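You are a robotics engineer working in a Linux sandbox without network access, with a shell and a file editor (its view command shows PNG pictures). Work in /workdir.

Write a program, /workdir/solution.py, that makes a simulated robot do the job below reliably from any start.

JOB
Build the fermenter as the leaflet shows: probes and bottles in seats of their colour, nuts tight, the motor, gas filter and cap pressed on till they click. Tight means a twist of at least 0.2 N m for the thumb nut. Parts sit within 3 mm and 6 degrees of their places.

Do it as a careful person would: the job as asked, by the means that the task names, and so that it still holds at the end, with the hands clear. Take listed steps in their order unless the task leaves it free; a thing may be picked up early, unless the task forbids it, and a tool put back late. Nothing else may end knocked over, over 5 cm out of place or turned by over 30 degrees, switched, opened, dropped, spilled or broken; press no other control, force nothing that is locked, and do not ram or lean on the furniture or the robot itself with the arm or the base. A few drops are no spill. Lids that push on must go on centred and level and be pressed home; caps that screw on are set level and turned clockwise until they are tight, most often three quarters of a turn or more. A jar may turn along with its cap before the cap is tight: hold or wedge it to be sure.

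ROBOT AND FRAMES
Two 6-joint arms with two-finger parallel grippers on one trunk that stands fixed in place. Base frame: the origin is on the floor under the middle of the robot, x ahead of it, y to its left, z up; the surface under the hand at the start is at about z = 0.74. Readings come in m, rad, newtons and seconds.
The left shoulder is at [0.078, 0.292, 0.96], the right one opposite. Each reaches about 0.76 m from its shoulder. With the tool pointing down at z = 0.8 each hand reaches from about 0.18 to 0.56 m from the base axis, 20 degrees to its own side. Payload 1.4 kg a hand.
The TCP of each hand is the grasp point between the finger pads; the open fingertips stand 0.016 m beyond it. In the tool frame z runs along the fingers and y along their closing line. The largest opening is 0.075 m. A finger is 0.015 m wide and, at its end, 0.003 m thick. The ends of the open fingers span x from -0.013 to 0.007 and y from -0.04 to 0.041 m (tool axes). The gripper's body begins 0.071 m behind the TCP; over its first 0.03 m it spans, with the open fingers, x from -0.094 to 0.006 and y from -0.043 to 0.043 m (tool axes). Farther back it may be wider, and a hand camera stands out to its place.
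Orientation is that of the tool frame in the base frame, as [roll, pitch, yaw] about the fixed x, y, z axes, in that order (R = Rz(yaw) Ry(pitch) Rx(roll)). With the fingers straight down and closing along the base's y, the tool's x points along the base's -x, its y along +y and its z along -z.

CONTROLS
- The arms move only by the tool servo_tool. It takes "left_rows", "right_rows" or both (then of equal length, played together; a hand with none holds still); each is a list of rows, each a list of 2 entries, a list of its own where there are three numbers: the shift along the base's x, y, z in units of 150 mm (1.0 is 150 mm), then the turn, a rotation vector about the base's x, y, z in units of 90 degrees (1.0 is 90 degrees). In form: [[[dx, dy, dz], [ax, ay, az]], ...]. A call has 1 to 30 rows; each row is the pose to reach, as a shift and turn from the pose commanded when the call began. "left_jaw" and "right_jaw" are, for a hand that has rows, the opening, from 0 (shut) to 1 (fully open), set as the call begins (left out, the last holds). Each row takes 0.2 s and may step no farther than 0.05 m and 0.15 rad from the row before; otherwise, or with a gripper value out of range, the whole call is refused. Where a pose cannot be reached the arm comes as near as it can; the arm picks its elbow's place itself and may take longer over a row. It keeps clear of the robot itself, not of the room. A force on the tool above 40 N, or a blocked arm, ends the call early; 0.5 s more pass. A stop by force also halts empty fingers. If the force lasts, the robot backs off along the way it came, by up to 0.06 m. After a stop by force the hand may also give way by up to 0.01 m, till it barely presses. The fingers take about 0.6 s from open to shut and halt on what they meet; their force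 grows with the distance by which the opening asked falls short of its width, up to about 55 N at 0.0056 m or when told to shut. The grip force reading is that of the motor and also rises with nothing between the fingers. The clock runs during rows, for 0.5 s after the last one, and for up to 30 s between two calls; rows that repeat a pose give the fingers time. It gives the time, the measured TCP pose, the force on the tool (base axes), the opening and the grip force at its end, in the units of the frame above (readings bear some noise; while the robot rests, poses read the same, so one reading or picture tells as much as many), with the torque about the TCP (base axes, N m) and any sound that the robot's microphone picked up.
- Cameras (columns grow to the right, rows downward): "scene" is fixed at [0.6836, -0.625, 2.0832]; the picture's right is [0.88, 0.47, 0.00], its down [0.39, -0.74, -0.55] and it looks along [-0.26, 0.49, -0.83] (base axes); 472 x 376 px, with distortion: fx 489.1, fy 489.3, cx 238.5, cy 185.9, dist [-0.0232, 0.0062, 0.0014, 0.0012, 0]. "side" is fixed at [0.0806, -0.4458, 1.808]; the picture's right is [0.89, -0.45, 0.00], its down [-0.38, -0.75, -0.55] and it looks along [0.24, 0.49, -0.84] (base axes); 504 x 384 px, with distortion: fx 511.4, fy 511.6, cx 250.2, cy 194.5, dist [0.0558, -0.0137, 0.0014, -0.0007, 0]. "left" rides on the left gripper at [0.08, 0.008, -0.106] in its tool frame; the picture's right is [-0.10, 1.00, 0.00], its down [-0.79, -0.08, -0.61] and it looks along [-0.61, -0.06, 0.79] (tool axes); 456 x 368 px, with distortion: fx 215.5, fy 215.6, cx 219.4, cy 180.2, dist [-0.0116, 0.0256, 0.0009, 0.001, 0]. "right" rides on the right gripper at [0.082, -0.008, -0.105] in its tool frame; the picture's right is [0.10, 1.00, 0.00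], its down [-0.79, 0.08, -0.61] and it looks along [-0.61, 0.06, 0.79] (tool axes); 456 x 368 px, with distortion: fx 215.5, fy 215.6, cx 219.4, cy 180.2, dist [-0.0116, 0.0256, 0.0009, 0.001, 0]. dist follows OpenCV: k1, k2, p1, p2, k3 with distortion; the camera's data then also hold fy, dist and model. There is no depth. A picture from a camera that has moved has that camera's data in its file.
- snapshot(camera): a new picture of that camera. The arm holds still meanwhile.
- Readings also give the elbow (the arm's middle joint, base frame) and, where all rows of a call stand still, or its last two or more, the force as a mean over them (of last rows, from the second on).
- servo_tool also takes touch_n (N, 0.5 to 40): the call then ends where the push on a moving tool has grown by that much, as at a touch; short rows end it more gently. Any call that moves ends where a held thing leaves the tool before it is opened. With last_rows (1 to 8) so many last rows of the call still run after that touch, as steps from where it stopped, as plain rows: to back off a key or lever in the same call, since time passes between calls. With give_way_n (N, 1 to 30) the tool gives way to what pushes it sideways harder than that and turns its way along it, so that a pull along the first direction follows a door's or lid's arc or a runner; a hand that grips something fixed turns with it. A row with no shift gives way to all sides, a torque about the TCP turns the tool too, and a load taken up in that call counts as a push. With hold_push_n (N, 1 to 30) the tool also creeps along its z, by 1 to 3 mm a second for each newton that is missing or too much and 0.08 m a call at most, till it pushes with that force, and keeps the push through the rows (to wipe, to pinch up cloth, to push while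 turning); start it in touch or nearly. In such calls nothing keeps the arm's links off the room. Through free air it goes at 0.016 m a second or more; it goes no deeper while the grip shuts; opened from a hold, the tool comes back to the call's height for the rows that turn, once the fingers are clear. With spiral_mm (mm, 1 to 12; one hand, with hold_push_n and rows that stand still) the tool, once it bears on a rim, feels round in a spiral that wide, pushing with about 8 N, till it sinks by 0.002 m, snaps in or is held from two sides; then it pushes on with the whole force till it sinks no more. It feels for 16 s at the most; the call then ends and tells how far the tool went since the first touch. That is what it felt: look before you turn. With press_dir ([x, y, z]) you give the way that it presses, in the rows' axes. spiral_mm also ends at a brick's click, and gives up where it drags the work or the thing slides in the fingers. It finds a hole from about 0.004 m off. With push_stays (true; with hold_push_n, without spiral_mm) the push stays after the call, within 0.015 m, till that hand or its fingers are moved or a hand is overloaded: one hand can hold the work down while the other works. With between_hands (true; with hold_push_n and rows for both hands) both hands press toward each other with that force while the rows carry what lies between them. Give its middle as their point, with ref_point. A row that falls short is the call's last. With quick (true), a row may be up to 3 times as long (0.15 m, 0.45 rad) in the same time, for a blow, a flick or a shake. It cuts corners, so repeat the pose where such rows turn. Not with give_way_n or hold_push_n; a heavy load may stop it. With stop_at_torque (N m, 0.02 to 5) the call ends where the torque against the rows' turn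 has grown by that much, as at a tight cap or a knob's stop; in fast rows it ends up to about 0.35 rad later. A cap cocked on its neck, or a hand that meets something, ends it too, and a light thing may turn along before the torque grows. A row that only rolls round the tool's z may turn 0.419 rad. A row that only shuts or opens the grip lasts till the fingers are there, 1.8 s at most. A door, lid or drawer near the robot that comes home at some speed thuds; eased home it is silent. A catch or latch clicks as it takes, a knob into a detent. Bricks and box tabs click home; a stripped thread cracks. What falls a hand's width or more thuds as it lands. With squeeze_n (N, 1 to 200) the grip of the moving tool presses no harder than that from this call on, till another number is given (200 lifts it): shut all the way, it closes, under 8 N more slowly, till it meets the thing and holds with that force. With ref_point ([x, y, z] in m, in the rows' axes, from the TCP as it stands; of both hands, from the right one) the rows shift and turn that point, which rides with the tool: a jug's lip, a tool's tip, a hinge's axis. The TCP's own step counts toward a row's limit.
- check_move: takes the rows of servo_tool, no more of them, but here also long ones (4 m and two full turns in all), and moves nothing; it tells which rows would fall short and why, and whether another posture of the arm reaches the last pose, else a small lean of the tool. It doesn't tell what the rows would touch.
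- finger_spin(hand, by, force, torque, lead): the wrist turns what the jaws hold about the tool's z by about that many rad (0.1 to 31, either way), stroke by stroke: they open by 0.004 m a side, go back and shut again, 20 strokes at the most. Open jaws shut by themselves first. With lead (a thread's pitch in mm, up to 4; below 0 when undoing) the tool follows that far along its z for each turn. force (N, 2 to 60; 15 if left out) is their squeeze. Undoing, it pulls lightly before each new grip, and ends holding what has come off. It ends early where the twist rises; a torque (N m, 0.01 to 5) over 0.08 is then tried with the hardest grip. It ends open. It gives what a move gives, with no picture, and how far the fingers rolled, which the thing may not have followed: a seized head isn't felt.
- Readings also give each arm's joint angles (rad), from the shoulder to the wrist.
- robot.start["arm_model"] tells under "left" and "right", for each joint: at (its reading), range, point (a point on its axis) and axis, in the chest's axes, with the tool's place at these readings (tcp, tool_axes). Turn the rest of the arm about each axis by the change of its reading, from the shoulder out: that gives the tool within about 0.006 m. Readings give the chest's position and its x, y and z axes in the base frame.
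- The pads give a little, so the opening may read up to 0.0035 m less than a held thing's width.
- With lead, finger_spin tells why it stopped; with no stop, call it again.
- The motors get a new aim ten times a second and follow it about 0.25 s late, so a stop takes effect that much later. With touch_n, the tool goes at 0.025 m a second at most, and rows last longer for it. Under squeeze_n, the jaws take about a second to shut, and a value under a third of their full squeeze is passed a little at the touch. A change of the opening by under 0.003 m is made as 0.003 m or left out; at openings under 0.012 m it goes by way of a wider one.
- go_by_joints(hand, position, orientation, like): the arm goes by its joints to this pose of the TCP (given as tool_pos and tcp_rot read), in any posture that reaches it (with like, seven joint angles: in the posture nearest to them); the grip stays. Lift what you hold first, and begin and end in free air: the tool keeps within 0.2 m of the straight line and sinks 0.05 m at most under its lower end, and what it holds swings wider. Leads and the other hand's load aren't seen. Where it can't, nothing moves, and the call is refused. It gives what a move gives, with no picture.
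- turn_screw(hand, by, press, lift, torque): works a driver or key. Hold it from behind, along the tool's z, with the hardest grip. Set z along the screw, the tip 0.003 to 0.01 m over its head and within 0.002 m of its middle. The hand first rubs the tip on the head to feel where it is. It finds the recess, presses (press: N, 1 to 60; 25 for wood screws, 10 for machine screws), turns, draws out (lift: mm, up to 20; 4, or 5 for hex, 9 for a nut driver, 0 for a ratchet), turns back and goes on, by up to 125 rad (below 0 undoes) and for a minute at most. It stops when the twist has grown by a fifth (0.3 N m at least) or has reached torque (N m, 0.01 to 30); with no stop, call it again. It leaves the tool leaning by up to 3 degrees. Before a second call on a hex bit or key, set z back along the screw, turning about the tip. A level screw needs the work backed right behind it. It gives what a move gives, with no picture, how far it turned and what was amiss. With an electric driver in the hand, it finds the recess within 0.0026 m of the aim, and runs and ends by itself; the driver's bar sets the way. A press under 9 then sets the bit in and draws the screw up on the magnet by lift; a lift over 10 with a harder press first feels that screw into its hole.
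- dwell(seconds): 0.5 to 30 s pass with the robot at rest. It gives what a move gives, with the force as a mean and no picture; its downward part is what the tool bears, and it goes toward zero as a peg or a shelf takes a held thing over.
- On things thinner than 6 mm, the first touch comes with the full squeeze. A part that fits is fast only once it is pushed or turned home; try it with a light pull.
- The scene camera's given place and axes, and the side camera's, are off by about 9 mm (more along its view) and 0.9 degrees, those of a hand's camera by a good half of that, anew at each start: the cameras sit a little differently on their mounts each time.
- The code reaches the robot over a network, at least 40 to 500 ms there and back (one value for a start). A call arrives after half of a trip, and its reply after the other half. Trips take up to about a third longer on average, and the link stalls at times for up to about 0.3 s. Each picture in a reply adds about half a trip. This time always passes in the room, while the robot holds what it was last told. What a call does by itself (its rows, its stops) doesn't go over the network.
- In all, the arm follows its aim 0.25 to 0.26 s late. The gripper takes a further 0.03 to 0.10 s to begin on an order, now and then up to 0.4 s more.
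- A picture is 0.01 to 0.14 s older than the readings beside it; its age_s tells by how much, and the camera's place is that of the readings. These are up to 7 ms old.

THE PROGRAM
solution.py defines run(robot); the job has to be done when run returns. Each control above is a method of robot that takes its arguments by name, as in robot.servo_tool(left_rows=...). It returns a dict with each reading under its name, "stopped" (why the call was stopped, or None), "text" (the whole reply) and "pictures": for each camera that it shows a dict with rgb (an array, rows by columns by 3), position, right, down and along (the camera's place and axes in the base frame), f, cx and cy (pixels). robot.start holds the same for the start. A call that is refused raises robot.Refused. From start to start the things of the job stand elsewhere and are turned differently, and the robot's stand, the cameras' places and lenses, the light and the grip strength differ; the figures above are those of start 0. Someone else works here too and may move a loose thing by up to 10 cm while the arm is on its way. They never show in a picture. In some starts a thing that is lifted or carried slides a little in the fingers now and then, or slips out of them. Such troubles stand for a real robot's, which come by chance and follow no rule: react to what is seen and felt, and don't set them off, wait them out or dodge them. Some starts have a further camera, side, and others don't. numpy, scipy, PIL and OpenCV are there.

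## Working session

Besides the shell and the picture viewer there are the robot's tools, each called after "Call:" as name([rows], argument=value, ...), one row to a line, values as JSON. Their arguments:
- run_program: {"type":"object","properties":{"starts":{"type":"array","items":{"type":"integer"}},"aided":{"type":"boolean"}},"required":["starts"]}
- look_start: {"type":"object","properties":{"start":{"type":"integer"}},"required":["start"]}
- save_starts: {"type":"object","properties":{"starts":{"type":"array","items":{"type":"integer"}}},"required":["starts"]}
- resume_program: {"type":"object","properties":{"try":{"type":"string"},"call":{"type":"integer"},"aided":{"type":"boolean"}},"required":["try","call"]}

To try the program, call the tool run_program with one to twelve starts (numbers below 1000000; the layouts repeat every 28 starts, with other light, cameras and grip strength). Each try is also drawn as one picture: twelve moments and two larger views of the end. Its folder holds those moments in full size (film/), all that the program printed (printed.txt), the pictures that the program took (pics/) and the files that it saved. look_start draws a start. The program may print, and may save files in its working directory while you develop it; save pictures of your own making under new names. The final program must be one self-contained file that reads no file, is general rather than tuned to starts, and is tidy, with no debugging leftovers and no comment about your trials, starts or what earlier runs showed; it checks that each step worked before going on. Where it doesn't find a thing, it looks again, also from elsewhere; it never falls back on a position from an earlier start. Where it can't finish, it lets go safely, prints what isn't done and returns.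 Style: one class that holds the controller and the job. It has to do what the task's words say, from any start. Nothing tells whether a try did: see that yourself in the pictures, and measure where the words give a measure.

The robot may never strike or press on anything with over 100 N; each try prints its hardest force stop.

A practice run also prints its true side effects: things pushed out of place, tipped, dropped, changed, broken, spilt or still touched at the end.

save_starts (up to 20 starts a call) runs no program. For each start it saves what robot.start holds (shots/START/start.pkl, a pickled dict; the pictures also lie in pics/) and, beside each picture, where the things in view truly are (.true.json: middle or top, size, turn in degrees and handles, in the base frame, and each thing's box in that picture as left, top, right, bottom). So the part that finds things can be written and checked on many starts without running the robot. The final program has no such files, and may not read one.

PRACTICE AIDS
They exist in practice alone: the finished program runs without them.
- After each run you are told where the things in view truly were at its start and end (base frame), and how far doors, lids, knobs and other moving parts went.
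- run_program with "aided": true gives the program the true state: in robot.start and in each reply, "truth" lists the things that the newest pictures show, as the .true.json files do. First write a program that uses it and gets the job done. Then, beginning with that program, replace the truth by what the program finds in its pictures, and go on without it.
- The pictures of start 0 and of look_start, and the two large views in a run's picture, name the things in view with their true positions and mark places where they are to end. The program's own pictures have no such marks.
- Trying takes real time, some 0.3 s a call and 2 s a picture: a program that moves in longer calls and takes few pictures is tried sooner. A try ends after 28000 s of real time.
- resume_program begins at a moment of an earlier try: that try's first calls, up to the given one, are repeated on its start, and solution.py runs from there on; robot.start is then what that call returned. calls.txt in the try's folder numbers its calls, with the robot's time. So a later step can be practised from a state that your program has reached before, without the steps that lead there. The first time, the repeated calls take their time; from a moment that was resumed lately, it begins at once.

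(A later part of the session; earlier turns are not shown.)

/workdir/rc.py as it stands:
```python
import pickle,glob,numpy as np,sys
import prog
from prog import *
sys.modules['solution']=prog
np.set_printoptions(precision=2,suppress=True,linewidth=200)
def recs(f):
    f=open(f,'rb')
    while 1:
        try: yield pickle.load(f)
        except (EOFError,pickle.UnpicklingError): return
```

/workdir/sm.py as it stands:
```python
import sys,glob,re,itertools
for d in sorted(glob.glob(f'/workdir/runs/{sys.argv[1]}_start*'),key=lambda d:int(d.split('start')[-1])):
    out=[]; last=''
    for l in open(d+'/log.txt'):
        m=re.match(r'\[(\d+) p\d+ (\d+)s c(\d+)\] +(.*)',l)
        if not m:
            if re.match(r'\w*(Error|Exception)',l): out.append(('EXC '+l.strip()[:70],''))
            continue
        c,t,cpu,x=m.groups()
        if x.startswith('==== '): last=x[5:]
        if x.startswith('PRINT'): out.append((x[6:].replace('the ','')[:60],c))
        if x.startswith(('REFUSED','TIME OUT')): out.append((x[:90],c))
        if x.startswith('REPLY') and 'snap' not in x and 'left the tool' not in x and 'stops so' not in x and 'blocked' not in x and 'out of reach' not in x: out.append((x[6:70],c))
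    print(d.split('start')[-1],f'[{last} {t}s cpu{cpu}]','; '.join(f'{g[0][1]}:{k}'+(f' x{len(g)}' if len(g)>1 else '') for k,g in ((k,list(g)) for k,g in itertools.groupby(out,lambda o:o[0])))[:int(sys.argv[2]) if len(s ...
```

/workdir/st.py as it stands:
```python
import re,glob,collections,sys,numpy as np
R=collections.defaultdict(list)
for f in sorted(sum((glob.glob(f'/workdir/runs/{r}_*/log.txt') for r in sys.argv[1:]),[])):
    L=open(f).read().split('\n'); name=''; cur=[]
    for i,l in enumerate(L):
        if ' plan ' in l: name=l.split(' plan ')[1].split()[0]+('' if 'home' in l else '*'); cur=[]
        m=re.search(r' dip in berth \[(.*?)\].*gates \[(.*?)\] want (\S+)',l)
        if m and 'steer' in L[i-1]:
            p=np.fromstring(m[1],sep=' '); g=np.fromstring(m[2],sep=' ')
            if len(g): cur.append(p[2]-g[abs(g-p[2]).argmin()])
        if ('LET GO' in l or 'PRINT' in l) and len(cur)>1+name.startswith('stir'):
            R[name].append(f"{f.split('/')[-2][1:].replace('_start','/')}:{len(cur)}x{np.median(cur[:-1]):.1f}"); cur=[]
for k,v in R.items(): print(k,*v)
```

Call:
run_program(starts=[57,59,60,62,63,67,68,71,72,75,78,82], aided=true)

```text
start 57: the program ran to its end; ended at 1871 s after 871 calls; force stops 0; side effects: none; picture: runs/024_start57/film.png
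truly, at the start (base frame, m): culture vessel middle [0.499, 0.446, 0.792], turned -151.0 degrees; baffle cage middle [0.497, 0.604, 0.784], turned -101.0 degrees; sealing ring middle [0.249, 0.385, 0.748], turned -91.0 degrees; fermenter head middle [0.281, 0.553, 0.755], turned -176.0 degrees; stirrer middle [0.343, -0.023, 0.812], turned -168.0 degrees; blue acidity probe middle [0.481, -0.188, 0.83], turned -90.0 degrees; yellow temperature probe middle [0.481, -0.098, 0.83], turned -90.0 degrees; black sampling tube middle [0.481, -0.278, 0.823], turned -90.0 degrees; green gas tube middle [0.481, -0.143, 0.827], turned -90.0 degrees; red condenser middle [0.481, -0.233, 0.886], turned -90.0 degrees; acid bottle middle [0.389, -0.128, 0.778], turned 41.0 degrees; alkali bottle middle [0.618, -0.233, 0.778], turned 96.0 degrees; inoculum vial middle [0.271, -0.216, 0.772], turned 88.0 degrees; thumb nut middle [0.289, -0.168, 0.749], turned -127.0 degrees; thumb nut middle [0.223, -0.004, 0.749], turned 132.0 degrees; thumb nut middle [0.588, -0.3, 0.749], turned -123.0 degrees
truly, at the end (base frame, m): culture vessel middle [0.38, 0.15, 0.807], turned 119.0 degrees; baffle cage middle [0.38, 0.15, 0.804], turned -150.0 degrees; sealing ring middle [0.38, 0.15, 0.856], turned -77.0 degrees; fermenter head middle [0.394, 0.15, 0.879], turned -90.0 degrees; stirrer middle [0.38, 0.149, 0.854], turned -154.0 degrees; blue acidity probe middle [0.352, 0.171, 0.856], turned -61.0 degrees; yellow temperature probe middle [0.352, 0.129, 0.856], turned -60.0 degrees; black sampling tube middle [0.392, 0.116, 0.849], turned -60.0 degrees; green gas tube middle [0.392, 0.183, 0.853], turned -44.0 degrees; red condenser middle [0.417, 0.15, 0.912], turned -72.0 degrees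; acid bottle middle [0.436, 0.26, 0.793], turned 41.0 degrees; alkali bottle middle [0.436, 0.04, 0.793], turned 81.0 degrees; inoculum vial middle [0.316, 0.037, 0.787], turned -151.0 degrees; thumb nut middle [0.459, 0.15, 0.884], turned 90.0 degrees; thumb nut middle [0.354, 0.223, 0.884], turned 51.0 degrees; thumb nut middle [0.496, -0.072, 0.756], turned 98.0 degrees

start 59: the program ran to its end; ended at 1761 s after 834 calls; force stops 0; side effects: none; picture: runs/024_start59/film.png
truly, at the start (base frame, m): culture vessel middle [0.451, 0.312, 0.792], turned -94.0 degrees; baffle cage middle [0.654, 0.393, 0.784], turned 46.0 degrees; sealing ring middle [0.251, 0.277, 0.748], turned -91.0 degrees; fermenter head middle [0.342, 0.495, 0.755], turned -155.0 degrees; stirrer middle [0.531, -0.095, 0.812], turned -7.0 degrees; blue acidity probe middle [0.481, -0.288, 0.83], turned -90.0 degrees; yellow temperature probe middle [0.481, -0.198, 0.83], turned -90.0 degrees; black sampling tube middle [0.481, -0.378, 0.823], turned -90.0 degrees; green gas tube middle [0.481, -0.243, 0.827], turned -90.0 degrees; red condenser middle [0.481, -0.333, 0.886], turned -90.0 degrees; acid bottle middle [0.345, -0.217, 0.778], turned -15.0 degrees; alkali bottle middle [0.588, -0.374, 0.778], turned 67.0 degrees; inoculum vial middle [0.528, -0.011, 0.772], turned -175.0 degrees; thumb nut middle [0.311, -0.375, 0.749], turned 180.0 degrees; thumb nut middle [0.214, 0.047, 0.749], turned -164.0 degrees; thumb nut middle [0.237, -0.067, 0.749], turned 0.0 degrees
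truly, at the end (base frame, m): culture vessel middle [0.381, 0.051, 0.807], turned -170.0 degrees; baffle cage middle [0.383, 0.05, 0.804], turned -17.0 degrees; sealing ring middle [0.381, 0.051, 0.856], turned 178.0 degrees; fermenter head middle [0.394, 0.05, 0.879], turned -90.0 degrees; stirrer middle [0.38, 0.05, 0.854], turned 9.0 degrees; blue acidity probe middle [0.351, 0.072, 0.856], turned 15.0 degrees; yellow temperature probe middle [0.351, 0.029, 0.856], turned -105.0 degrees; black sampling tube middle [0.392, 0.016, 0.849], turned 19.0 degrees; green gas tube middle [0.391, 0.084, 0.853], turned -45.0 degrees; red condenser middle [0.416, 0.05, 0.912], turned -76.0 degrees; acid bottle middle [0.436, 0.16, 0.793], turned -1.0 degrees; alkali bottle middle [0.435, -0.06, 0.793], turned 67.0 degrees; inoculum vial middle [0.315, -0.064, 0.787], turned -174.0 degrees; thumb nut middle [0.354, 0.123, 0.883], turned -86.0 degrees; thumb nut middle [0.354, -0.023, 0.883], turned 91.0 degrees; thumb nut middle [0.459, 0.05, 0.883], turned -19.0 degrees

start 60: the program ran to its end; ended at 1954 s after 969 calls; force stops 0; side effects: none; picture: runs/024_start60/film.png
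truly, at the start (base frame, m): culture vessel middle [0.489, 0.331, 0.792], turned -120.0 degrees; baffle cage middle [0.493, 0.497, 0.784], turned 39.0 degrees; sealing ring middle [0.296, 0.349, 0.748], turned -86.0 degrees; fermenter head middle [0.301, 0.543, 0.755], turned 71.0 degrees; stirrer middle [0.529, -0.026, 0.812], turned -62.0 degrees; blue acidity probe middle [0.481, -0.238, 0.83], turned -90.0 degrees; yellow temperature probe middle [0.481, -0.148, 0.83], turned -90.0 degrees; black sampling tube middle [0.481, -0.328, 0.823], turned -90.0 degrees; green gas tube middle [0.481, -0.193, 0.827], turned -90.0 degrees; red condenser middle [0.481, -0.283, 0.886], turned -90.0 degrees; acid bottle middle [0.378, -0.365, 0.778], turned -60.0 degrees; alkali bottle middle [0.57, -0.167, 0.778], turned 56.0 degrees; inoculum vial middle [0.227, -0.32, 0.772], turned -15.0 degrees; thumb nut middle [0.361, -0.168, 0.749], turned -84.0 degrees; thumb nut middle [0.314, -0.308, 0.749], turned 108.0 degrees; thumb nut middle [0.207, 0.039, 0.749], turned 129.0 degrees
truly, at the end (base frame, m): culture vessel middle [0.381, 0.101, 0.808], turned 163.0 degrees; baffle cage middle [0.382, 0.1, 0.804], turned -20.0 degrees; sealing ring middle [0.381, 0.102, 0.856], turned -146.0 degrees; fermenter head middle [0.394, 0.1, 0.879], turned -90.0 degrees; stirrer middle [0.38, 0.1, 0.854], turned -32.0 degrees; blue acidity probe middle [0.352, 0.121, 0.856], turned 70.0 degrees; yellow temperature probe middle [0.351, 0.079, 0.856], turned -121.0 degrees; black sampling tube middle [0.392, 0.066, 0.849], turned -61.0 degrees; green gas tube middle [0.391, 0.134, 0.853], turned -44.0 degrees; red condenser middle [0.417, 0.1, 0.912], turned -45.0 degrees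; acid bottle middle [0.436, 0.21, 0.793], turned -135.0 degrees; alkali bottle middle [0.435, -0.01, 0.793], turned 40.0 degrees; inoculum vial middle [0.315, -0.014, 0.787], turned -180.0 degrees; thumb nut middle [0.459, 0.1, 0.883], turned -121.0 degrees; thumb nut middle [0.354, 0.173, 0.884], turned -91.0 degrees; thumb nut middle [0.354, 0.027, 0.884], turned -106.0 degrees

start 62: the program ran to its end; ended at 2603 s after 985 calls; force stops 0; side effects: none; picture: runs/024_start62/film.png
truly, at the start (base frame, m): culture vessel middle [0.438, 0.307, 0.792], turned -75.0 degrees; baffle cage middle [0.439, 0.462, 0.784], turned -88.0 degrees; sealing ring middle [0.22, 0.291, 0.748], turned -100.0 degrees; fermenter head middle [0.236, 0.481, 0.755], turned 170.0 degrees; stirrer middle [0.266, -0.501, 0.812], turned 166.0 degrees; blue acidity probe middle [0.431, -0.288, 0.83], turned -90.0 degrees; yellow temperature probe middle [0.431, -0.198, 0.83], turned -90.0 degrees; black sampling tube middle [0.431, -0.378, 0.823], turned -90.0 degrees; green gas tube middle [0.431, -0.243, 0.827], turned -90.0 degrees; red condenser middle [0.431, -0.333, 0.886], turned -90.0 degrees; acid bottle middle [0.276, -0.406, 0.778], turned 20.0 degrees; alkali bottle middle [0.33, -0.517, 0.778], turned 161.0 degrees; inoculum vial middle [0.342, -0.238, 0.772], turned -171.0 degrees; thumb nut middle [0.217, -0.259, 0.749], turned 15.0 degrees; thumb nut middle [0.266, -0.14, 0.749], turned 58.0 degrees; thumb nut middle [0.34, -0.189, 0.749], turned 178.0 degrees
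truly, at the end (base frame, m): culture vessel middle [0.33, 0.05, 0.807], turned -153.0 degrees; baffle cage middle [0.331, 0.05, 0.804], turned -147.0 degrees; sealing ring middle [0.33, 0.05, 0.856], turned 154.0 degrees; fermenter head middle [0.344, 0.05, 0.879], turned -90.0 degrees; stirrer middle [0.33, 0.05, 0.854], turned -86.0 degrees; blue acidity probe middle [0.302, 0.071, 0.856], turned 75.0 degrees; yellow temperature probe middle [0.302, 0.029, 0.856], turned -60.0 degrees; black sampling tube middle [0.342, 0.016, 0.849], turned -44.0 degrees; green gas tube middle [0.342, 0.084, 0.853], turned -45.0 degrees; red condenser middle [0.366, 0.05, 0.912], turned -3.0 degrees; acid bottle middle [0.386, 0.16, 0.793], turned -144.0 degrees; alkali bottle middle [0.385, -0.06, 0.793], turned 59.0 degrees; inoculum vial middle [0.266, -0.063, 0.787], turned -6.0 degrees; thumb nut middle [0.138, -0.45, 0.754], turned 53.0 degrees; thumb nut middle [0.409, 0.05, 0.885], turned -107.0 degrees; thumb nut middle [0.304, 0.123, 0.884], turned 155.0 degrees

start 63: the program ran to its end; ended at 2515 s after 1423 calls; force stops 0; side effects: none; picture: runs/024_start63/film.png
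truly, at the start (base frame, m): culture vessel middle [0.539, 0.449, 0.792], turned -122.0 degrees; baffle cage middle [0.653, 0.65, 0.784], turned 149.0 degrees; sealing ring middle [0.353, 0.476, 0.748], turned -104.0 degrees; fermenter head middle [0.347, 0.749, 0.755], turned -71.0 degrees; stirrer middle [0.409, 0.016, 0.812], turned 19.0 degrees; blue acidity probe middle [0.531, -0.138, 0.83], turned -90.0 degrees; yellow temperature probe middle [0.531, -0.048, 0.83], turned -90.0 degrees; black sampling tube middle [0.531, -0.228, 0.823], turned -90.0 degrees; green gas tube middle [0.531, -0.093, 0.827], turned -90.0 degrees; red condenser middle [0.531, -0.183, 0.886], turned -90.0 degrees; acid bottle middle [0.45, -0.214, 0.778], turned 146.0 degrees; alkali bottle middle [0.629, -0.229, 0.778], turned -144.0 degrees; inoculum vial middle [0.325, -0.037, 0.772], turned -61.0 degrees; thumb nut middle [0.26, 0.215, 0.749], turned -177.0 degrees; thumb nut middle [0.576, -0.116, 0.749], turned -50.0 degrees; thumb nut middle [0.305, -0.285, 0.749], turned -178.0 degrees
truly, at the end (base frame, m): culture vessel middle [0.43, 0.2, 0.807], turned 149.0 degrees; baffle cage middle [0.432, 0.2, 0.804], turned 89.0 degrees; sealing ring middle [0.43, 0.2, 0.856], turned -179.0 degrees; fermenter head middle [0.445, 0.199, 0.879], turned -90.0 degrees; stirrer middle [0.431, 0.199, 0.854], turned 37.0 degrees; blue acidity probe middle [0.403, 0.221, 0.856], turned -61.0 degrees; yellow temperature probe middle [0.402, 0.178, 0.856], turned -30.0 degrees; black sampling tube middle [0.442, 0.165, 0.849], turned -46.0 degrees; green gas tube middle [0.443, 0.234, 0.853], turned 17.0 degrees; red condenser middle [0.467, 0.199, 0.912], turned -135.0 degrees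; acid bottle middle [0.486, 0.31, 0.793], turned 146.0 degrees; alkali bottle middle [0.485, 0.09, 0.793], turned -129.0 degrees; inoculum vial middle [0.366, 0.087, 0.787], turned -76.0 degrees; thumb nut middle [0.509, 0.2, 0.883], turned 78.0 degrees; thumb nut middle [0.404, 0.127, 0.883], turned -34.0 degrees; thumb nut middle [0.404, 0.273, 0.883], turned -132.0 degrees

start 67: the program ran to its end; ended at 2356 s after 1083 calls; force stops 0; side effects: none; picture: runs/024_start67/film.png
truly, at the start (base frame, m): culture vessel middle [0.564, 0.255, 0.792], turned -80.0 degrees; baffle cage middle [0.524, 0.439, 0.784], turned -18.0 degrees; sealing ring middle [0.372, 0.231, 0.748], turned -97.0 degrees; fermenter head middle [0.337, 0.396, 0.755], turned 178.0 degrees; stirrer middle [0.423, -0.38, 0.812], turned -147.0 degrees; blue acidity probe middle [0.531, -0.338, 0.83], turned -90.0 degrees; yellow temperature probe middle [0.531, -0.248, 0.83], turned -90.0 degrees; black sampling tube middle [0.531, -0.428, 0.823], turned -90.0 degrees; green gas tube middle [0.531, -0.293, 0.827], turned -90.0 degrees; red condenser middle [0.531, -0.383, 0.886], turned -90.0 degrees; acid bottle middle [0.431, -0.221, 0.778], turned 44.0 degrees; alkali bottle middle [0.66, -0.442, 0.778], turned -74.0 degrees; inoculum vial middle [0.253, -0.437, 0.772], turned -147.0 degrees; thumb nut middle [0.577, 0.084, 0.749], turned -150.0 degrees; thumb nut middle [0.285, -0.369, 0.749], turned -129.0 degrees; thumb nut middle [0.284, 0.051, 0.749], turned 116.0 degrees
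truly, at the end (base frame, m): culture vessel middle [0.431, -0.001, 0.807], turned -125.0 degrees; baffle cage middle [0.432, -0.001, 0.804], turned -83.0 degrees; sealing ring middle [0.43, -0.001, 0.856], turned -113.0 degrees; fermenter head middle [0.444, 0.0, 0.879], turned -90.0 degrees; stirrer middle [0.43, 0.0, 0.854], turned -95.0 degrees; blue acidity probe middle [0.401, 0.021, 0.856], turned -30.0 degrees; yellow temperature probe middle [0.401, -0.022, 0.856], turned -60.0 degrees; black sampling tube middle [0.442, -0.035, 0.849], turned -46.0 degrees; green gas tube middle [0.441, 0.034, 0.853], turned -30.0 degrees; red condenser middle [0.466, 0.0, 0.912], turned -45.0 degrees; acid bottle middle [0.486, 0.109, 0.793], turned 44.0 degrees; alkali bottle middle [0.485, -0.11, 0.793], turned -60.0 degrees; inoculum vial middle [0.365, -0.114, 0.787], turned -119.0 degrees; thumb nut middle [0.404, 0.073, 0.883], turned -165.0 degrees; thumb nut middle [0.509, 0.0, 0.883], turned -83.0 degrees; thumb nut middle [0.404, -0.073, 0.883], turned 52.0 degrees

start 68: the program ran to its end; ended at 2090 s after 1067 calls; force stops 0; side effects: none; picture: runs/024_start68/film.png
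truly, at the start (base frame, m): culture vessel middle [0.486, 0.484, 0.792], turned -109.0 degrees; baffle cage middle [0.473, 0.671, 0.784], turned 97.0 degrees; sealing ring middle [0.291, 0.438, 0.748], turned -96.0 degrees; fermenter head middle [0.292, 0.608, 0.755], turned 176.0 degrees; stirrer middle [0.541, 0.245, 0.812], turned 30.0 degrees; blue acidity probe middle [0.481, -0.138, 0.83], turned -90.0 degrees; yellow temperature probe middle [0.481, -0.048, 0.83], turned -90.0 degrees; black sampling tube middle [0.481, -0.228, 0.823], turned -90.0 degrees; green gas tube middle [0.481, -0.093, 0.827], turned -90.0 degrees; red condenser middle [0.481, -0.183, 0.886], turned -90.0 degrees; acid bottle middle [0.229, -0.159, 0.778], turned -5.0 degrees; alkali bottle middle [0.246, 0.057, 0.778], turned 1.0 degrees; inoculum vial middle [0.46, -0.302, 0.772], turned -96.0 degrees; thumb nut middle [0.313, 0.019, 0.749], turned -28.0 degrees; thumb nut middle [0.286, -0.133, 0.749], turned -77.0 degrees; thumb nut middle [0.294, -0.258, 0.749], turned -12.0 degrees
truly, at the end (base frame, m): culture vessel middle [0.381, 0.2, 0.807], turned 146.0 degrees; baffle cage middle [0.379, 0.201, 0.804], turned 80.0 degrees; sealing ring middle [0.382, 0.199, 0.856], turned -78.0 degrees; fermenter head middle [0.395, 0.2, 0.879], turned -90.0 degrees; stirrer middle [0.381, 0.2, 0.854], turned 15.0 degrees; blue acidity probe middle [0.353, 0.221, 0.856], turned -75.0 degrees; yellow temperature probe middle [0.352, 0.179, 0.856], turned 0.0 degrees; black sampling tube middle [0.393, 0.166, 0.849], turned -30.0 degrees; green gas tube middle [0.393, 0.234, 0.853], turned 15.0 degrees; red condenser middle [0.415, -0.028, 0.751], turned 133.0 degrees; acid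 bottle middle [0.435, 0.309, 0.793], turned 101.0 degrees; alkali bottle middle [0.436, 0.091, 0.793], turned 31.0 degrees; inoculum vial middle [0.315, 0.088, 0.787], turned 144.0 degrees; thumb nut middle [0.354, 0.273, 0.883], turned 32.0 degrees; thumb nut middle [0.354, 0.127, 0.883], turned 94.0 degrees; thumb nut middle [0.459, 0.2, 0.883], turned 1.0 degrees

start 71: the program ran to its end; ended at 2444 s after 1014 calls; force stops 0; side effects: none; picture: runs/024_start71/film.png
truly, at the start (base frame, m): culture vessel middle [0.415, 0.245, 0.792], turned 18.0 degrees; baffle cage middle [0.497, 0.409, 0.784], turned -170.0 degrees; sealing ring middle [0.223, 0.227, 0.748], turned -92.0 degrees; fermenter head middle [0.248, 0.479, 0.755], turned 81.0 degrees; stirrer middle [0.212, -0.188, 0.756], turned 53.0 degrees; blue acidity probe middle [0.431, -0.338, 0.83], turned -90.0 degrees; yellow temperature probe middle [0.431, -0.248, 0.83], turned -90.0 degrees; black sampling tube middle [0.431, -0.428, 0.823], turned -90.0 degrees; green gas tube middle [0.431, -0.293, 0.827], turned -90.0 degrees; red condenser middle [0.431, -0.383, 0.886], turned -90.0 degrees; acid bottle middle [0.349, -0.214, 0.778], turned -85.0 degrees; alkali bottle middle [0.481, -0.509, 0.778], turned -91.0 degrees; inoculum vial middle [0.512, -0.032, 0.772], turned 146.0 degrees; thumb nut middle [0.321, -0.353, 0.749], turned -128.0 degrees; thumb nut middle [0.174, -0.275, 0.749], turned -42.0 degrees; thumb nut middle [0.282, -0.238, 0.749], turned 18.0 degrees
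truly, at the end (base frame, m): culture vessel middle [0.332, 0.0, 0.807], turned -43.0 degrees; baffle cage middle [0.333, 0.0, 0.804], turned 133.0 degrees; sealing ring middle [0.332, -0.001, 0.856], turned -76.0 degrees; fermenter head middle [0.344, 0.0, 0.879], turned -90.0 degrees; stirrer middle [0.331, 0.0, 0.854], turned 20.0 degrees; blue acidity probe middle [0.302, 0.022, 0.856], turned 75.0 degrees; yellow temperature probe middle [0.302, -0.021, 0.856], turned -106.0 degrees; black sampling tube middle [0.342, -0.034, 0.849], turned -30.0 degrees; green gas tube middle [0.343, 0.034, 0.853], turned 29.0 degrees; red condenser middle [0.367, 0.0, 0.912], turned 30.0 degrees; acid bottle middle [0.372, -0.167, 0.758], turned -77.0 degrees; alkali bottle middle [0.385, -0.11, 0.793], turned -1.0 degrees; inoculum vial middle [0.266, -0.112, 0.787], turned 146.0 degrees; thumb nut middle [0.409, 0.0, 0.883], turned -106.0 degrees; thumb nut middle [0.304, -0.073, 0.883], turned 32.0 degrees; thumb nut middle [0.304, 0.073, 0.883], turned -95.0 degrees

start 72: the program ran to its end; ended at 2324 s after 1278 calls; force stops 1, the hardest at 40 N; side effects: none; picture: runs/024_start72/film.png
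truly, at the start (base frame, m): culture vessel middle [0.523, 0.4, 0.792], turned 6.0 degrees; baffle cage middle [0.538, 0.59, 0.784], turned 121.0 degrees; sealing ring middle [0.336, 0.369, 0.748], turned -86.0 degrees; fermenter head middle [0.327, 0.538, 0.755], turned 177.0 degrees; stirrer middle [0.578, 0.09, 0.812], turned 120.0 degrees; blue acidity probe middle [0.531, -0.188, 0.83], turned -90.0 degrees; yellow temperature probe middle [0.531, -0.098, 0.83], turned -90.0 degrees; black sampling tube middle [0.531, -0.278, 0.823], turned -90.0 degrees; green gas tube middle [0.531, -0.143, 0.827], turned -90.0 degrees; red condenser middle [0.531, -0.233, 0.886], turned -90.0 degrees; acid bottle middle [0.579, -0.373, 0.778], turned -110.0 degrees; alkali bottle middle [0.277, -0.143, 0.778], turned 73.0 degrees; inoculum vial middle [0.371, -0.201, 0.772], turned -70.0 degrees; thumb nut middle [0.643, -0.089, 0.749], turned 14.0 degrees; thumb nut middle [0.287, 0.046, 0.749], turned 74.0 degrees; thumb nut middle [0.419, -0.344, 0.749], turned 127.0 degrees
truly, at the end (base frame, m): culture vessel middle [0.435, 0.148, 0.808], turned -69.0 degrees; baffle cage middle [0.434, 0.15, 0.804], turned 77.0 degrees; sealing ring middle [0.435, 0.148, 0.856], turned -144.0 degrees; fermenter head middle [0.447, 0.149, 0.879], turned -89.0 degrees; stirrer middle [0.434, 0.149, 0.854], turned 107.0 degrees; blue acidity probe middle [0.404, 0.17, 0.856], turned 76.0 degrees; yellow temperature probe middle [0.405, 0.128, 0.856], turned -56.0 degrees; black sampling tube middle [0.446, 0.115, 0.849], turned -10.0 degrees; green gas tube middle [0.444, 0.183, 0.853], turned -133.0 degrees; red condenser middle [0.469, 0.149, 0.912], turned -1.0 degrees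; acid bottle middle [0.486, 0.26, 0.793], turned 71.0 degrees; alkali bottle middle [0.491, 0.041, 0.793], turned -78.0 degrees; inoculum vial middle [0.371, 0.034, 0.787], turned 171.0 degrees; thumb nut middle [0.409, 0.075, 0.883], turned 36.0 degrees; thumb nut middle [0.512, 0.151, 0.883], turned 36.0 degrees; thumb nut middle [0.406, 0.222, 0.883], turned -148.0 degrees

start 75: the program ran to its end; ended at 1690 s after 898 calls; force stops 0; side effects: none; picture: runs/024_start75/film.png
truly, at the start (base frame, m): culture vessel middle [0.438, 0.254, 0.792], turned 80.0 degrees; baffle cage middle [0.511, 0.443, 0.784], turned 92.0 degrees; sealing ring middle [0.253, 0.23, 0.748], turned 18.0 degrees; fermenter head middle [0.288, 0.472, 0.755], turned -178.0 degrees; stirrer middle [0.331, -0.534, 0.812], turned -15.0 degrees; blue acidity probe middle [0.431, -0.338, 0.83], turned -90.0 degrees; yellow temperature probe middle [0.431, -0.248, 0.83], turned -90.0 degrees; black sampling tube middle [0.431, -0.428, 0.823], turned -90.0 degrees; green gas tube middle [0.431, -0.293, 0.827], turned -90.0 degrees; red condenser middle [0.431, -0.383, 0.886], turned -90.0 degrees; acid bottle middle [0.252, -0.289, 0.778], turned 13.0 degrees; alkali bottle middle [0.232, -0.392, 0.778], turned 89.0 degrees; inoculum vial middle [0.317, -0.251, 0.772], turned 124.0 degrees; thumb nut middle [0.179, -0.076, 0.749], turned -118.0 degrees; thumb nut middle [0.244, -0.238, 0.749], turned -1.0 degrees; thumb nut middle [0.452, -0.548, 0.749], turned 118.0 degrees
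truly, at the end (base frame, m): culture vessel middle [0.331, 0.001, 0.808], turned -9.0 degrees; baffle cage middle [0.332, 0.001, 0.804], turned 33.0 degrees; sealing ring middle [0.332, 0.001, 0.856], turned -72.0 degrees; fermenter head middle [0.345, 0.001, 0.879], turned -90.0 degrees; stirrer middle [0.331, 0.0, 0.854], turned 76.0 degrees; blue acidity probe middle [0.303, 0.022, 0.856], turned -46.0 degrees; yellow temperature probe middle [0.302, -0.02, 0.856], turned -106.0 degrees; black sampling tube middle [0.343, -0.034, 0.849], turned -30.0 degrees; green gas tube middle [0.343, 0.034, 0.853], turned 9.0 degrees; red condenser middle [0.367, 0.001, 0.912], turned -62.0 degrees; acid bottle middle [0.385, 0.11, 0.793], turned 59.0 degrees; alkali bottle middle [0.385, -0.11, 0.793], turned 105.0 degrees; inoculum vial middle [0.265, -0.114, 0.787], turned -41.0 degrees; thumb nut middle [0.304, -0.073, 0.884], turned 145.0 degrees; thumb nut middle [0.304, 0.073, 0.884], turned -51.0 degrees; thumb nut middle [0.409, 0.0, 0.883], turned 7.0 degrees

start 78: the program ran to its end; ended at 2620 s after 1089 calls; force stops 0; side effects: none; picture: runs/024_start78/film.png
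truly, at the start (base frame, m): culture vessel middle [0.498, 0.355, 0.792], turned -9.0 degrees; baffle cage middle [0.6, 0.521, 0.784], turned 111.0 degrees; sealing ring middle [0.268, 0.336, 0.748], turned -106.0 degrees; fermenter head middle [0.307, 0.52, 0.755], turned -173.0 degrees; stirrer middle [0.659, -0.312, 0.812], turned -58.0 degrees; blue acidity probe middle [0.481, -0.238, 0.83], turned -90.0 degrees; yellow temperature probe middle [0.481, -0.148, 0.83], turned -90.0 degrees; black sampling tube middle [0.481, -0.328, 0.823], turned -90.0 degrees; green gas tube middle [0.481, -0.193, 0.827], turned -90.0 degrees; red condenser middle [0.481, -0.283, 0.886], turned -90.0 degrees; acid bottle middle [0.227, -0.124, 0.778], turned -108.0 degrees; alkali bottle middle [0.591, -0.172, 0.778], turned -75.0 degrees; inoculum vial middle [0.231, -0.246, 0.772], turned -60.0 degrees; thumb nut middle [0.242, -0.196, 0.749], turned 110.0 degrees; thumb nut middle [0.252, 0.046, 0.749], turned -94.0 degrees; thumb nut middle [0.282, -0.097, 0.749], turned -82.0 degrees
truly, at the end (base frame, m): culture vessel middle [0.381, 0.099, 0.807], turned -85.0 degrees; baffle cage middle [0.381, 0.102, 0.804], turned 36.0 degrees; sealing ring middle [0.381, 0.099, 0.856], turned -90.0 degrees; fermenter head middle [0.394, 0.1, 0.879], turned -90.0 degrees; stirrer middle [0.576, -0.173, 0.756], turned 176.0 degrees; blue acidity probe middle [0.352, 0.122, 0.856], turned 31.0 degrees; yellow temperature probe middle [0.352, 0.08, 0.856], turned -147.0 degrees; black sampling tube middle [0.392, 0.066, 0.849], turned -76.0 degrees; green gas tube middle [0.392, 0.135, 0.853], turned -58.0 degrees; red condenser middle [0.417, 0.1, 0.912], turned -45.0 degrees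; acid bottle middle [0.436, 0.21, 0.793], turned -64.0 degrees; alkali bottle middle [0.435, -0.01, 0.793], turned -41.0 degrees; inoculum vial middle [0.315, -0.014, 0.787], turned 74.0 degrees; thumb nut middle [0.354, 0.027, 0.883], turned -60.0 degrees; thumb nut middle [0.354, 0.173, 0.883], turned -13.0 degrees; thumb nut middle [0.459, 0.1, 0.883], turned 32.0 degrees

start 82: the program ran to its end; ended at 2459 s after 1395 calls; force stops 0; side effects: none; picture: runs/024_start82/film.png
truly, at the start (base frame, m): culture vessel middle [0.489, 0.37, 0.792], turned -84.0 degrees; baffle cage middle [0.6, 0.562, 0.784], turned -56.0 degrees; sealing ring middle [0.263, 0.397, 0.748], turned -99.0 degrees; fermenter head middle [0.338, 0.593, 0.755], turned -6.0 degrees; stirrer middle [0.561, -0.135, 0.812], turned -78.0 degrees; blue acidity probe middle [0.481, -0.188, 0.83], turned -90.0 degrees; yellow temperature probe middle [0.481, -0.098, 0.83], turned -90.0 degrees; black sampling tube middle [0.481, -0.278, 0.823], turned -90.0 degrees; green gas tube middle [0.481, -0.143, 0.827], turned -90.0 degrees; red condenser middle [0.481, -0.233, 0.886], turned -90.0 degrees; acid bottle middle [0.307, -0.071, 0.778], turned 73.0 degrees; alkali bottle middle [0.323, -0.185, 0.778], turned -128.0 degrees; inoculum vial middle [0.419, -0.421, 0.772], turned -13.0 degrees; thumb nut middle [0.373, -0.042, 0.749], turned -87.0 degrees; thumb nut middle [0.221, -0.229, 0.749], turned -3.0 degrees; thumb nut middle [0.391, -0.103, 0.749], turned 94.0 degrees
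truly, at the end (base frame, m): culture vessel middle [0.38, 0.149, 0.807], turned -159.0 degrees; baffle cage middle [0.382, 0.15, 0.804], turned -101.0 degrees; sealing ring middle [0.381, 0.149, 0.856], turned 170.0 degrees; fermenter head middle [0.394, 0.15, 0.879], turned -90.0 degrees; stirrer middle [0.38, 0.15, 0.854], turned -34.0 degrees; blue acidity probe middle [0.351, 0.171, 0.856], turned -76.0 degrees; yellow temperature probe middle [0.352, 0.129, 0.856], turned -49.0 degrees; black sampling tube middle [0.391, 0.116, 0.849], turned 0.0 degrees; green gas tube middle [0.392, 0.184, 0.853], turned -148.0 degrees; red condenser middle [0.416, 0.15, 0.912], turned -41.0 degrees; acid bottle middle [0.436, 0.26, 0.793], turned 133.0 degrees; alkali bottle middle [0.435, 0.04, 0.793], turned -113.0 degrees; inoculum vial middle [0.315, 0.038, 0.787], turned -12.0 degrees; thumb nut middle [0.354, 0.077, 0.883], turned -115.0 degrees; thumb nut middle [0.354, 0.223, 0.883], turned 60.0 degrees; thumb nut middle [0.459, 0.15, 0.883], turned 105.0 degrees
```

```bash
cd /workdir && python sm.py 024 160 | head -150
```

```text
57 [ALL DONE 1871s cpu260] 359:[('heard', 'thud')]; 360:nut: injected slip; 378:nut: no arm can bring it to its place x7; 457:GAVE UP nut; 756:[('heard', 'thud')]; 757:acid bottle: inject
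59 [ALL DONE 1761s cpu193] 47:vessel: it is not where it was; 237:nut: injected slip; 553:[('heard', 'thud')]; 554:black tube: injected slip; 834:The fermenter is built.
60 [ALL DONE 1954s cpu253] 128:head: stopped in row 19 (left hand): held thing left tool; c; 234:nut: it is not where it was; 256:nut: stopped in row 5 (right hand): held thing left tool;
62 [ALL DONE 2603s cpu482] 200:ring: it would not go in; 248:nut: it is not where it was; 392:[('heard', 'thud')]; 393:nut: injected slip; 463:nut: it is nowhere to be seen x2; 533:GAVE U
63 [ALL DONE 2515s cpu222] 768:green tube: it catches on something x3; 1423:The fermenter is built.
67 [ALL DONE 2356s cpu286] 90:cage: stopped in row 6 (left hand): held thing left tool; co; 498:stirrer: it is not where it was; 687:[('heard', 'thud')]; 688:motor: injected slip; 701:mot
68 [ALL DONE 2090s cpu260] 87:ring: it is not where it was; 108:[('heard', 'thud')]; 109:ring: injected slip; 663:[('heard', 'thud')]; 664:condenser: injected slip; 796:condenser: it woul
71 [ALL DONE 2444s cpu634] 97:cage: it is not where it was; 726:[('heard', 'thud, thud')]; 727:filter: injected slip; 749:filter: what looked like it is something else; 814:filter: it is 
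72 [ALL DONE 2324s cpu173] 90:ring: it is not where it was; 330:[('stopped', 'stopped in row 5 (right hand): the force on the to; 330:nut: stopped in row 5 (right hand): force on tool pas
75 [ALL DONE 1690s cpu150] 140:[('heard', 'thud')]; 141:head: injected slip; 602:[('heard', 'thud')]; 603:green tube: injected slip; 733:condenser: fingers missed it; 898:The fermenter is
78 [ALL DONE 2620s cpu407] 251:nut: stopped in row 6 (left hand): held thing left tool; com; 614:[('heard', 'thud')]; 615:stirrer: injected slip; 631:stirrer: no arm can bring it to its p
82 [ALL DONE 2459s cpu247] 472:[('heard', 'thud')]; 473:yellow probe: injected slip; 640:green tube: it catches on something x3; 1265:filter: injected slip; 1395:The fermenter is built.
```

```bash
cd /workdir && python st.py 024; python sl.py 024; wc -l src/*
```

```text
ring 24/57:6x-2.1 24/62:12x2.8 24/63:7x-1.2 24/67:4x-2.3
nut 24/57:2x-1.1 24/63:3x-6.1 24/63:2x-6.7 24/63:4x-0.1 24/67:2x-0.8 24/72:4x0.8 24/78:2x-5.8 24/78:2x-5.6 24/78:5x-0.6
green 24/57:2x-57.3 24/59:2x-57.5 24/60:2x-56.9 24/62:2x-57.2 24/63:12x-62.8 24/63:12x-63.0 24/63:12x-63.0 24/63:12x-62.6 24/67:2x-58.2 24/68:2x-58.5 24/71:2x-57.0 24/72:4x0.7 24/78:2x-56.7 24/82:12x-62.7 24/82:12x-62.6 24/82:12x-62.9 24/82:11x-62.3
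acid 24/57:2x-1.8
alkali 24/63:2x-2.5
condenser 24/67:5x-1.6 24/68:12x-1.2 24/68:12x-2.0
vial 24/67:12x-1.4
black 24/68:3x-1.7 24/82:2x-2.1
blue* 24/72:12x-1.2 24/72:12x-1.2 24/72:12x-1.2
head 24/75:2x1.8
stirrer 24/82:5x-1.6
024/60 128 head calls+2 t+7.6 lift 194 op 37.6 F 37.3 tilt 3 -> d [-8. 50.] z 15 tilt 0
024/60 256 nut calls+2 t+3.9 lift 152 op 26.4 F 35.7 tilt 28 -> d [ 80. -15.] z 9 tilt 180
024/62 899 alkali bottle calls+2 t+6.5 lift 179 op 26.5 F 35.3 tilt 4 -> d [ 36. -91.] z 18 tilt 90
024/62 923 alkali bottle calls+3 t+7.0 lift 140 op 26.3 F 33.8 tilt 3 -> d [33. -1.] z 38 tilt 0
024/67 90 cage calls+2 t+5.8 lift 198 op 4.5 F 33.2 tilt 23 -> d [-79. 168.] z 44 tilt 0
024/71 907 acid bottle calls+2 t+5.2 lift 271 op 26.5 F 36.1 tilt 50 -> d [26. 16.] z 18 tilt 90
024/78 251 nut calls+2 t+5.7 lift 201 op 26.4 F 35.1 tilt 18 -> d [-31.  45.] z 9 tilt 180
    21 src/a_head.py
   162 src/b_math.py
    29 src/c_paints.py
   490 src/d_vision.py
   237 src/e_parts.py
   172 src/f_state.py
   174 src/g_motion.py
   207 src/h_search.py
   603 src/i_job.py
  2095 total
```

```bash
cd /workdir && python sm.py 024 1500
```

```text
57 [ALL DONE 1871s cpu260] 359:[('heard', 'thud')]; 360:nut: injected slip; 378:nut: no arm can bring it to its place x7; 457:GAVE UP nut; 756:[('heard', 'thud')]; 757:acid bottle: injected slip; 871:Not done: nut
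59 [ALL DONE 1761s cpu193] 47:vessel: it is not where it was; 237:nut: injected slip; 553:[('heard', 'thud')]; 554:black tube: injected slip; 834:The fermenter is built.
60 [ALL DONE 1954s cpu253] 128:head: stopped in row 19 (left hand): held thing left tool; c; 234:nut: it is not where it was; 256:nut: stopped in row 5 (right hand): held thing left tool; co; 663:blue probe: injected slip; 782:[('heard', 'thud')]; 783:cap: injected slip; 969:The fermenter is built.
62 [ALL DONE 2603s cpu482] 200:ring: it would not go in; 248:nut: it is not where it was; 392:[('heard', 'thud')]; 393:nut: injected slip; 463:nut: it is nowhere to be seen x2; 533:GAVE UP nut; 755:cap: it is not where it was; 851:acid bottle: it can't be put there as it is held; 899:alkali bottle: stopped in row 8 (right hand): held thing lef; 923:alkali bottle: stopped in row 5 (right hand): held thing lef; 985:Not done: nut
63 [ALL DONE 2515s cpu222] 768:green tube: it catches on something x3; 1423:The fermenter is built.
67 [ALL DONE 2356s cpu286] 90:cage: stopped in row 6 (left hand): held thing left tool; co; 498:stirrer: it is not where it was; 687:[('heard', 'thud')]; 688:motor: injected slip; 701:motor: no arm can bring it to its place x7; 732:GAVE UP motor; 920:[('heard', 'thud, thud')]; 921:vial: injected slip; 1040:vial: it would not go in; 1083:Not done: motor
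68 [ALL DONE 2090s cpu260] 87:ring: it is not where it was; 108:[('heard', 'thud')]; 109:ring: injected slip; 663:[('heard', 'thud')]; 664:condenser: injected slip; 796:condenser: it would not go in; 923:condenser: what looked like it is something else x2; 941:GAVE UP condenser; 944:cap: no arm can bring it to its place x8; 944:GAVE UP cap; 1067:Not done: condenser, cap
71 [ALL DONE 2444s cpu634] 97:cage: it is not where it was; 726:[('heard', 'thud, thud')]; 727:filter: injected slip; 749:filter: what looked like it is something else; 814:filter: it is nowhere to be seen; 826:filter: what looked like it is something else; 891:filter: it is nowhere to be seen; 894:GAVE UP filter; 907:acid bottle: stopped in row 11 (left hand): held thing left ; 923:acid bottle: no arm can bring it to its place x7; 955:GAVE UP acid bottle; 1014:Not done: filter, acid bottle
72 [ALL DONE 2324s cpu173] 90:ring: it is not where it was; 330:[('stopped', 'stopped in row 5 (right hand): the force on the to; 330:nut: stopped in row 5 (right hand): force on tool passed its; 700:blue probe: it would not go in x2; 1108:cap: it can't be put there as it is held; 1278:The fermenter is built.
75 [ALL DONE 1690s cpu150] 140:[('heard', 'thud')]; 141:head: injected slip; 602:[('heard', 'thud')]; 603:green tube: injected slip; 733:condenser: fingers missed it; 898:The fermenter is built.
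78 [ALL DONE 2620s cpu407] 251:nut: stopped in row 6 (left hand): held thing left tool; com; 614:[('heard', 'thud')]; 615:stirrer: injected slip; 631:stirrer: no arm can bring it to its place x7; 675:GAVE UP stirrer; 786:blue probe: it can't be put there as it is held; 840:motor: no arm can bring it to its place x8; 884:GAVE UP motor; 986:acid bottle: injected slip; 1089:Not done: stirrer, motor
82 [ALL DONE 2459s cpu247] 472:[('heard', 'thud')]; 473:yellow probe: injected slip; 640:green tube: it catches on something x3; 1265:filter: injected slip; 1395:The fermenter is built.
```

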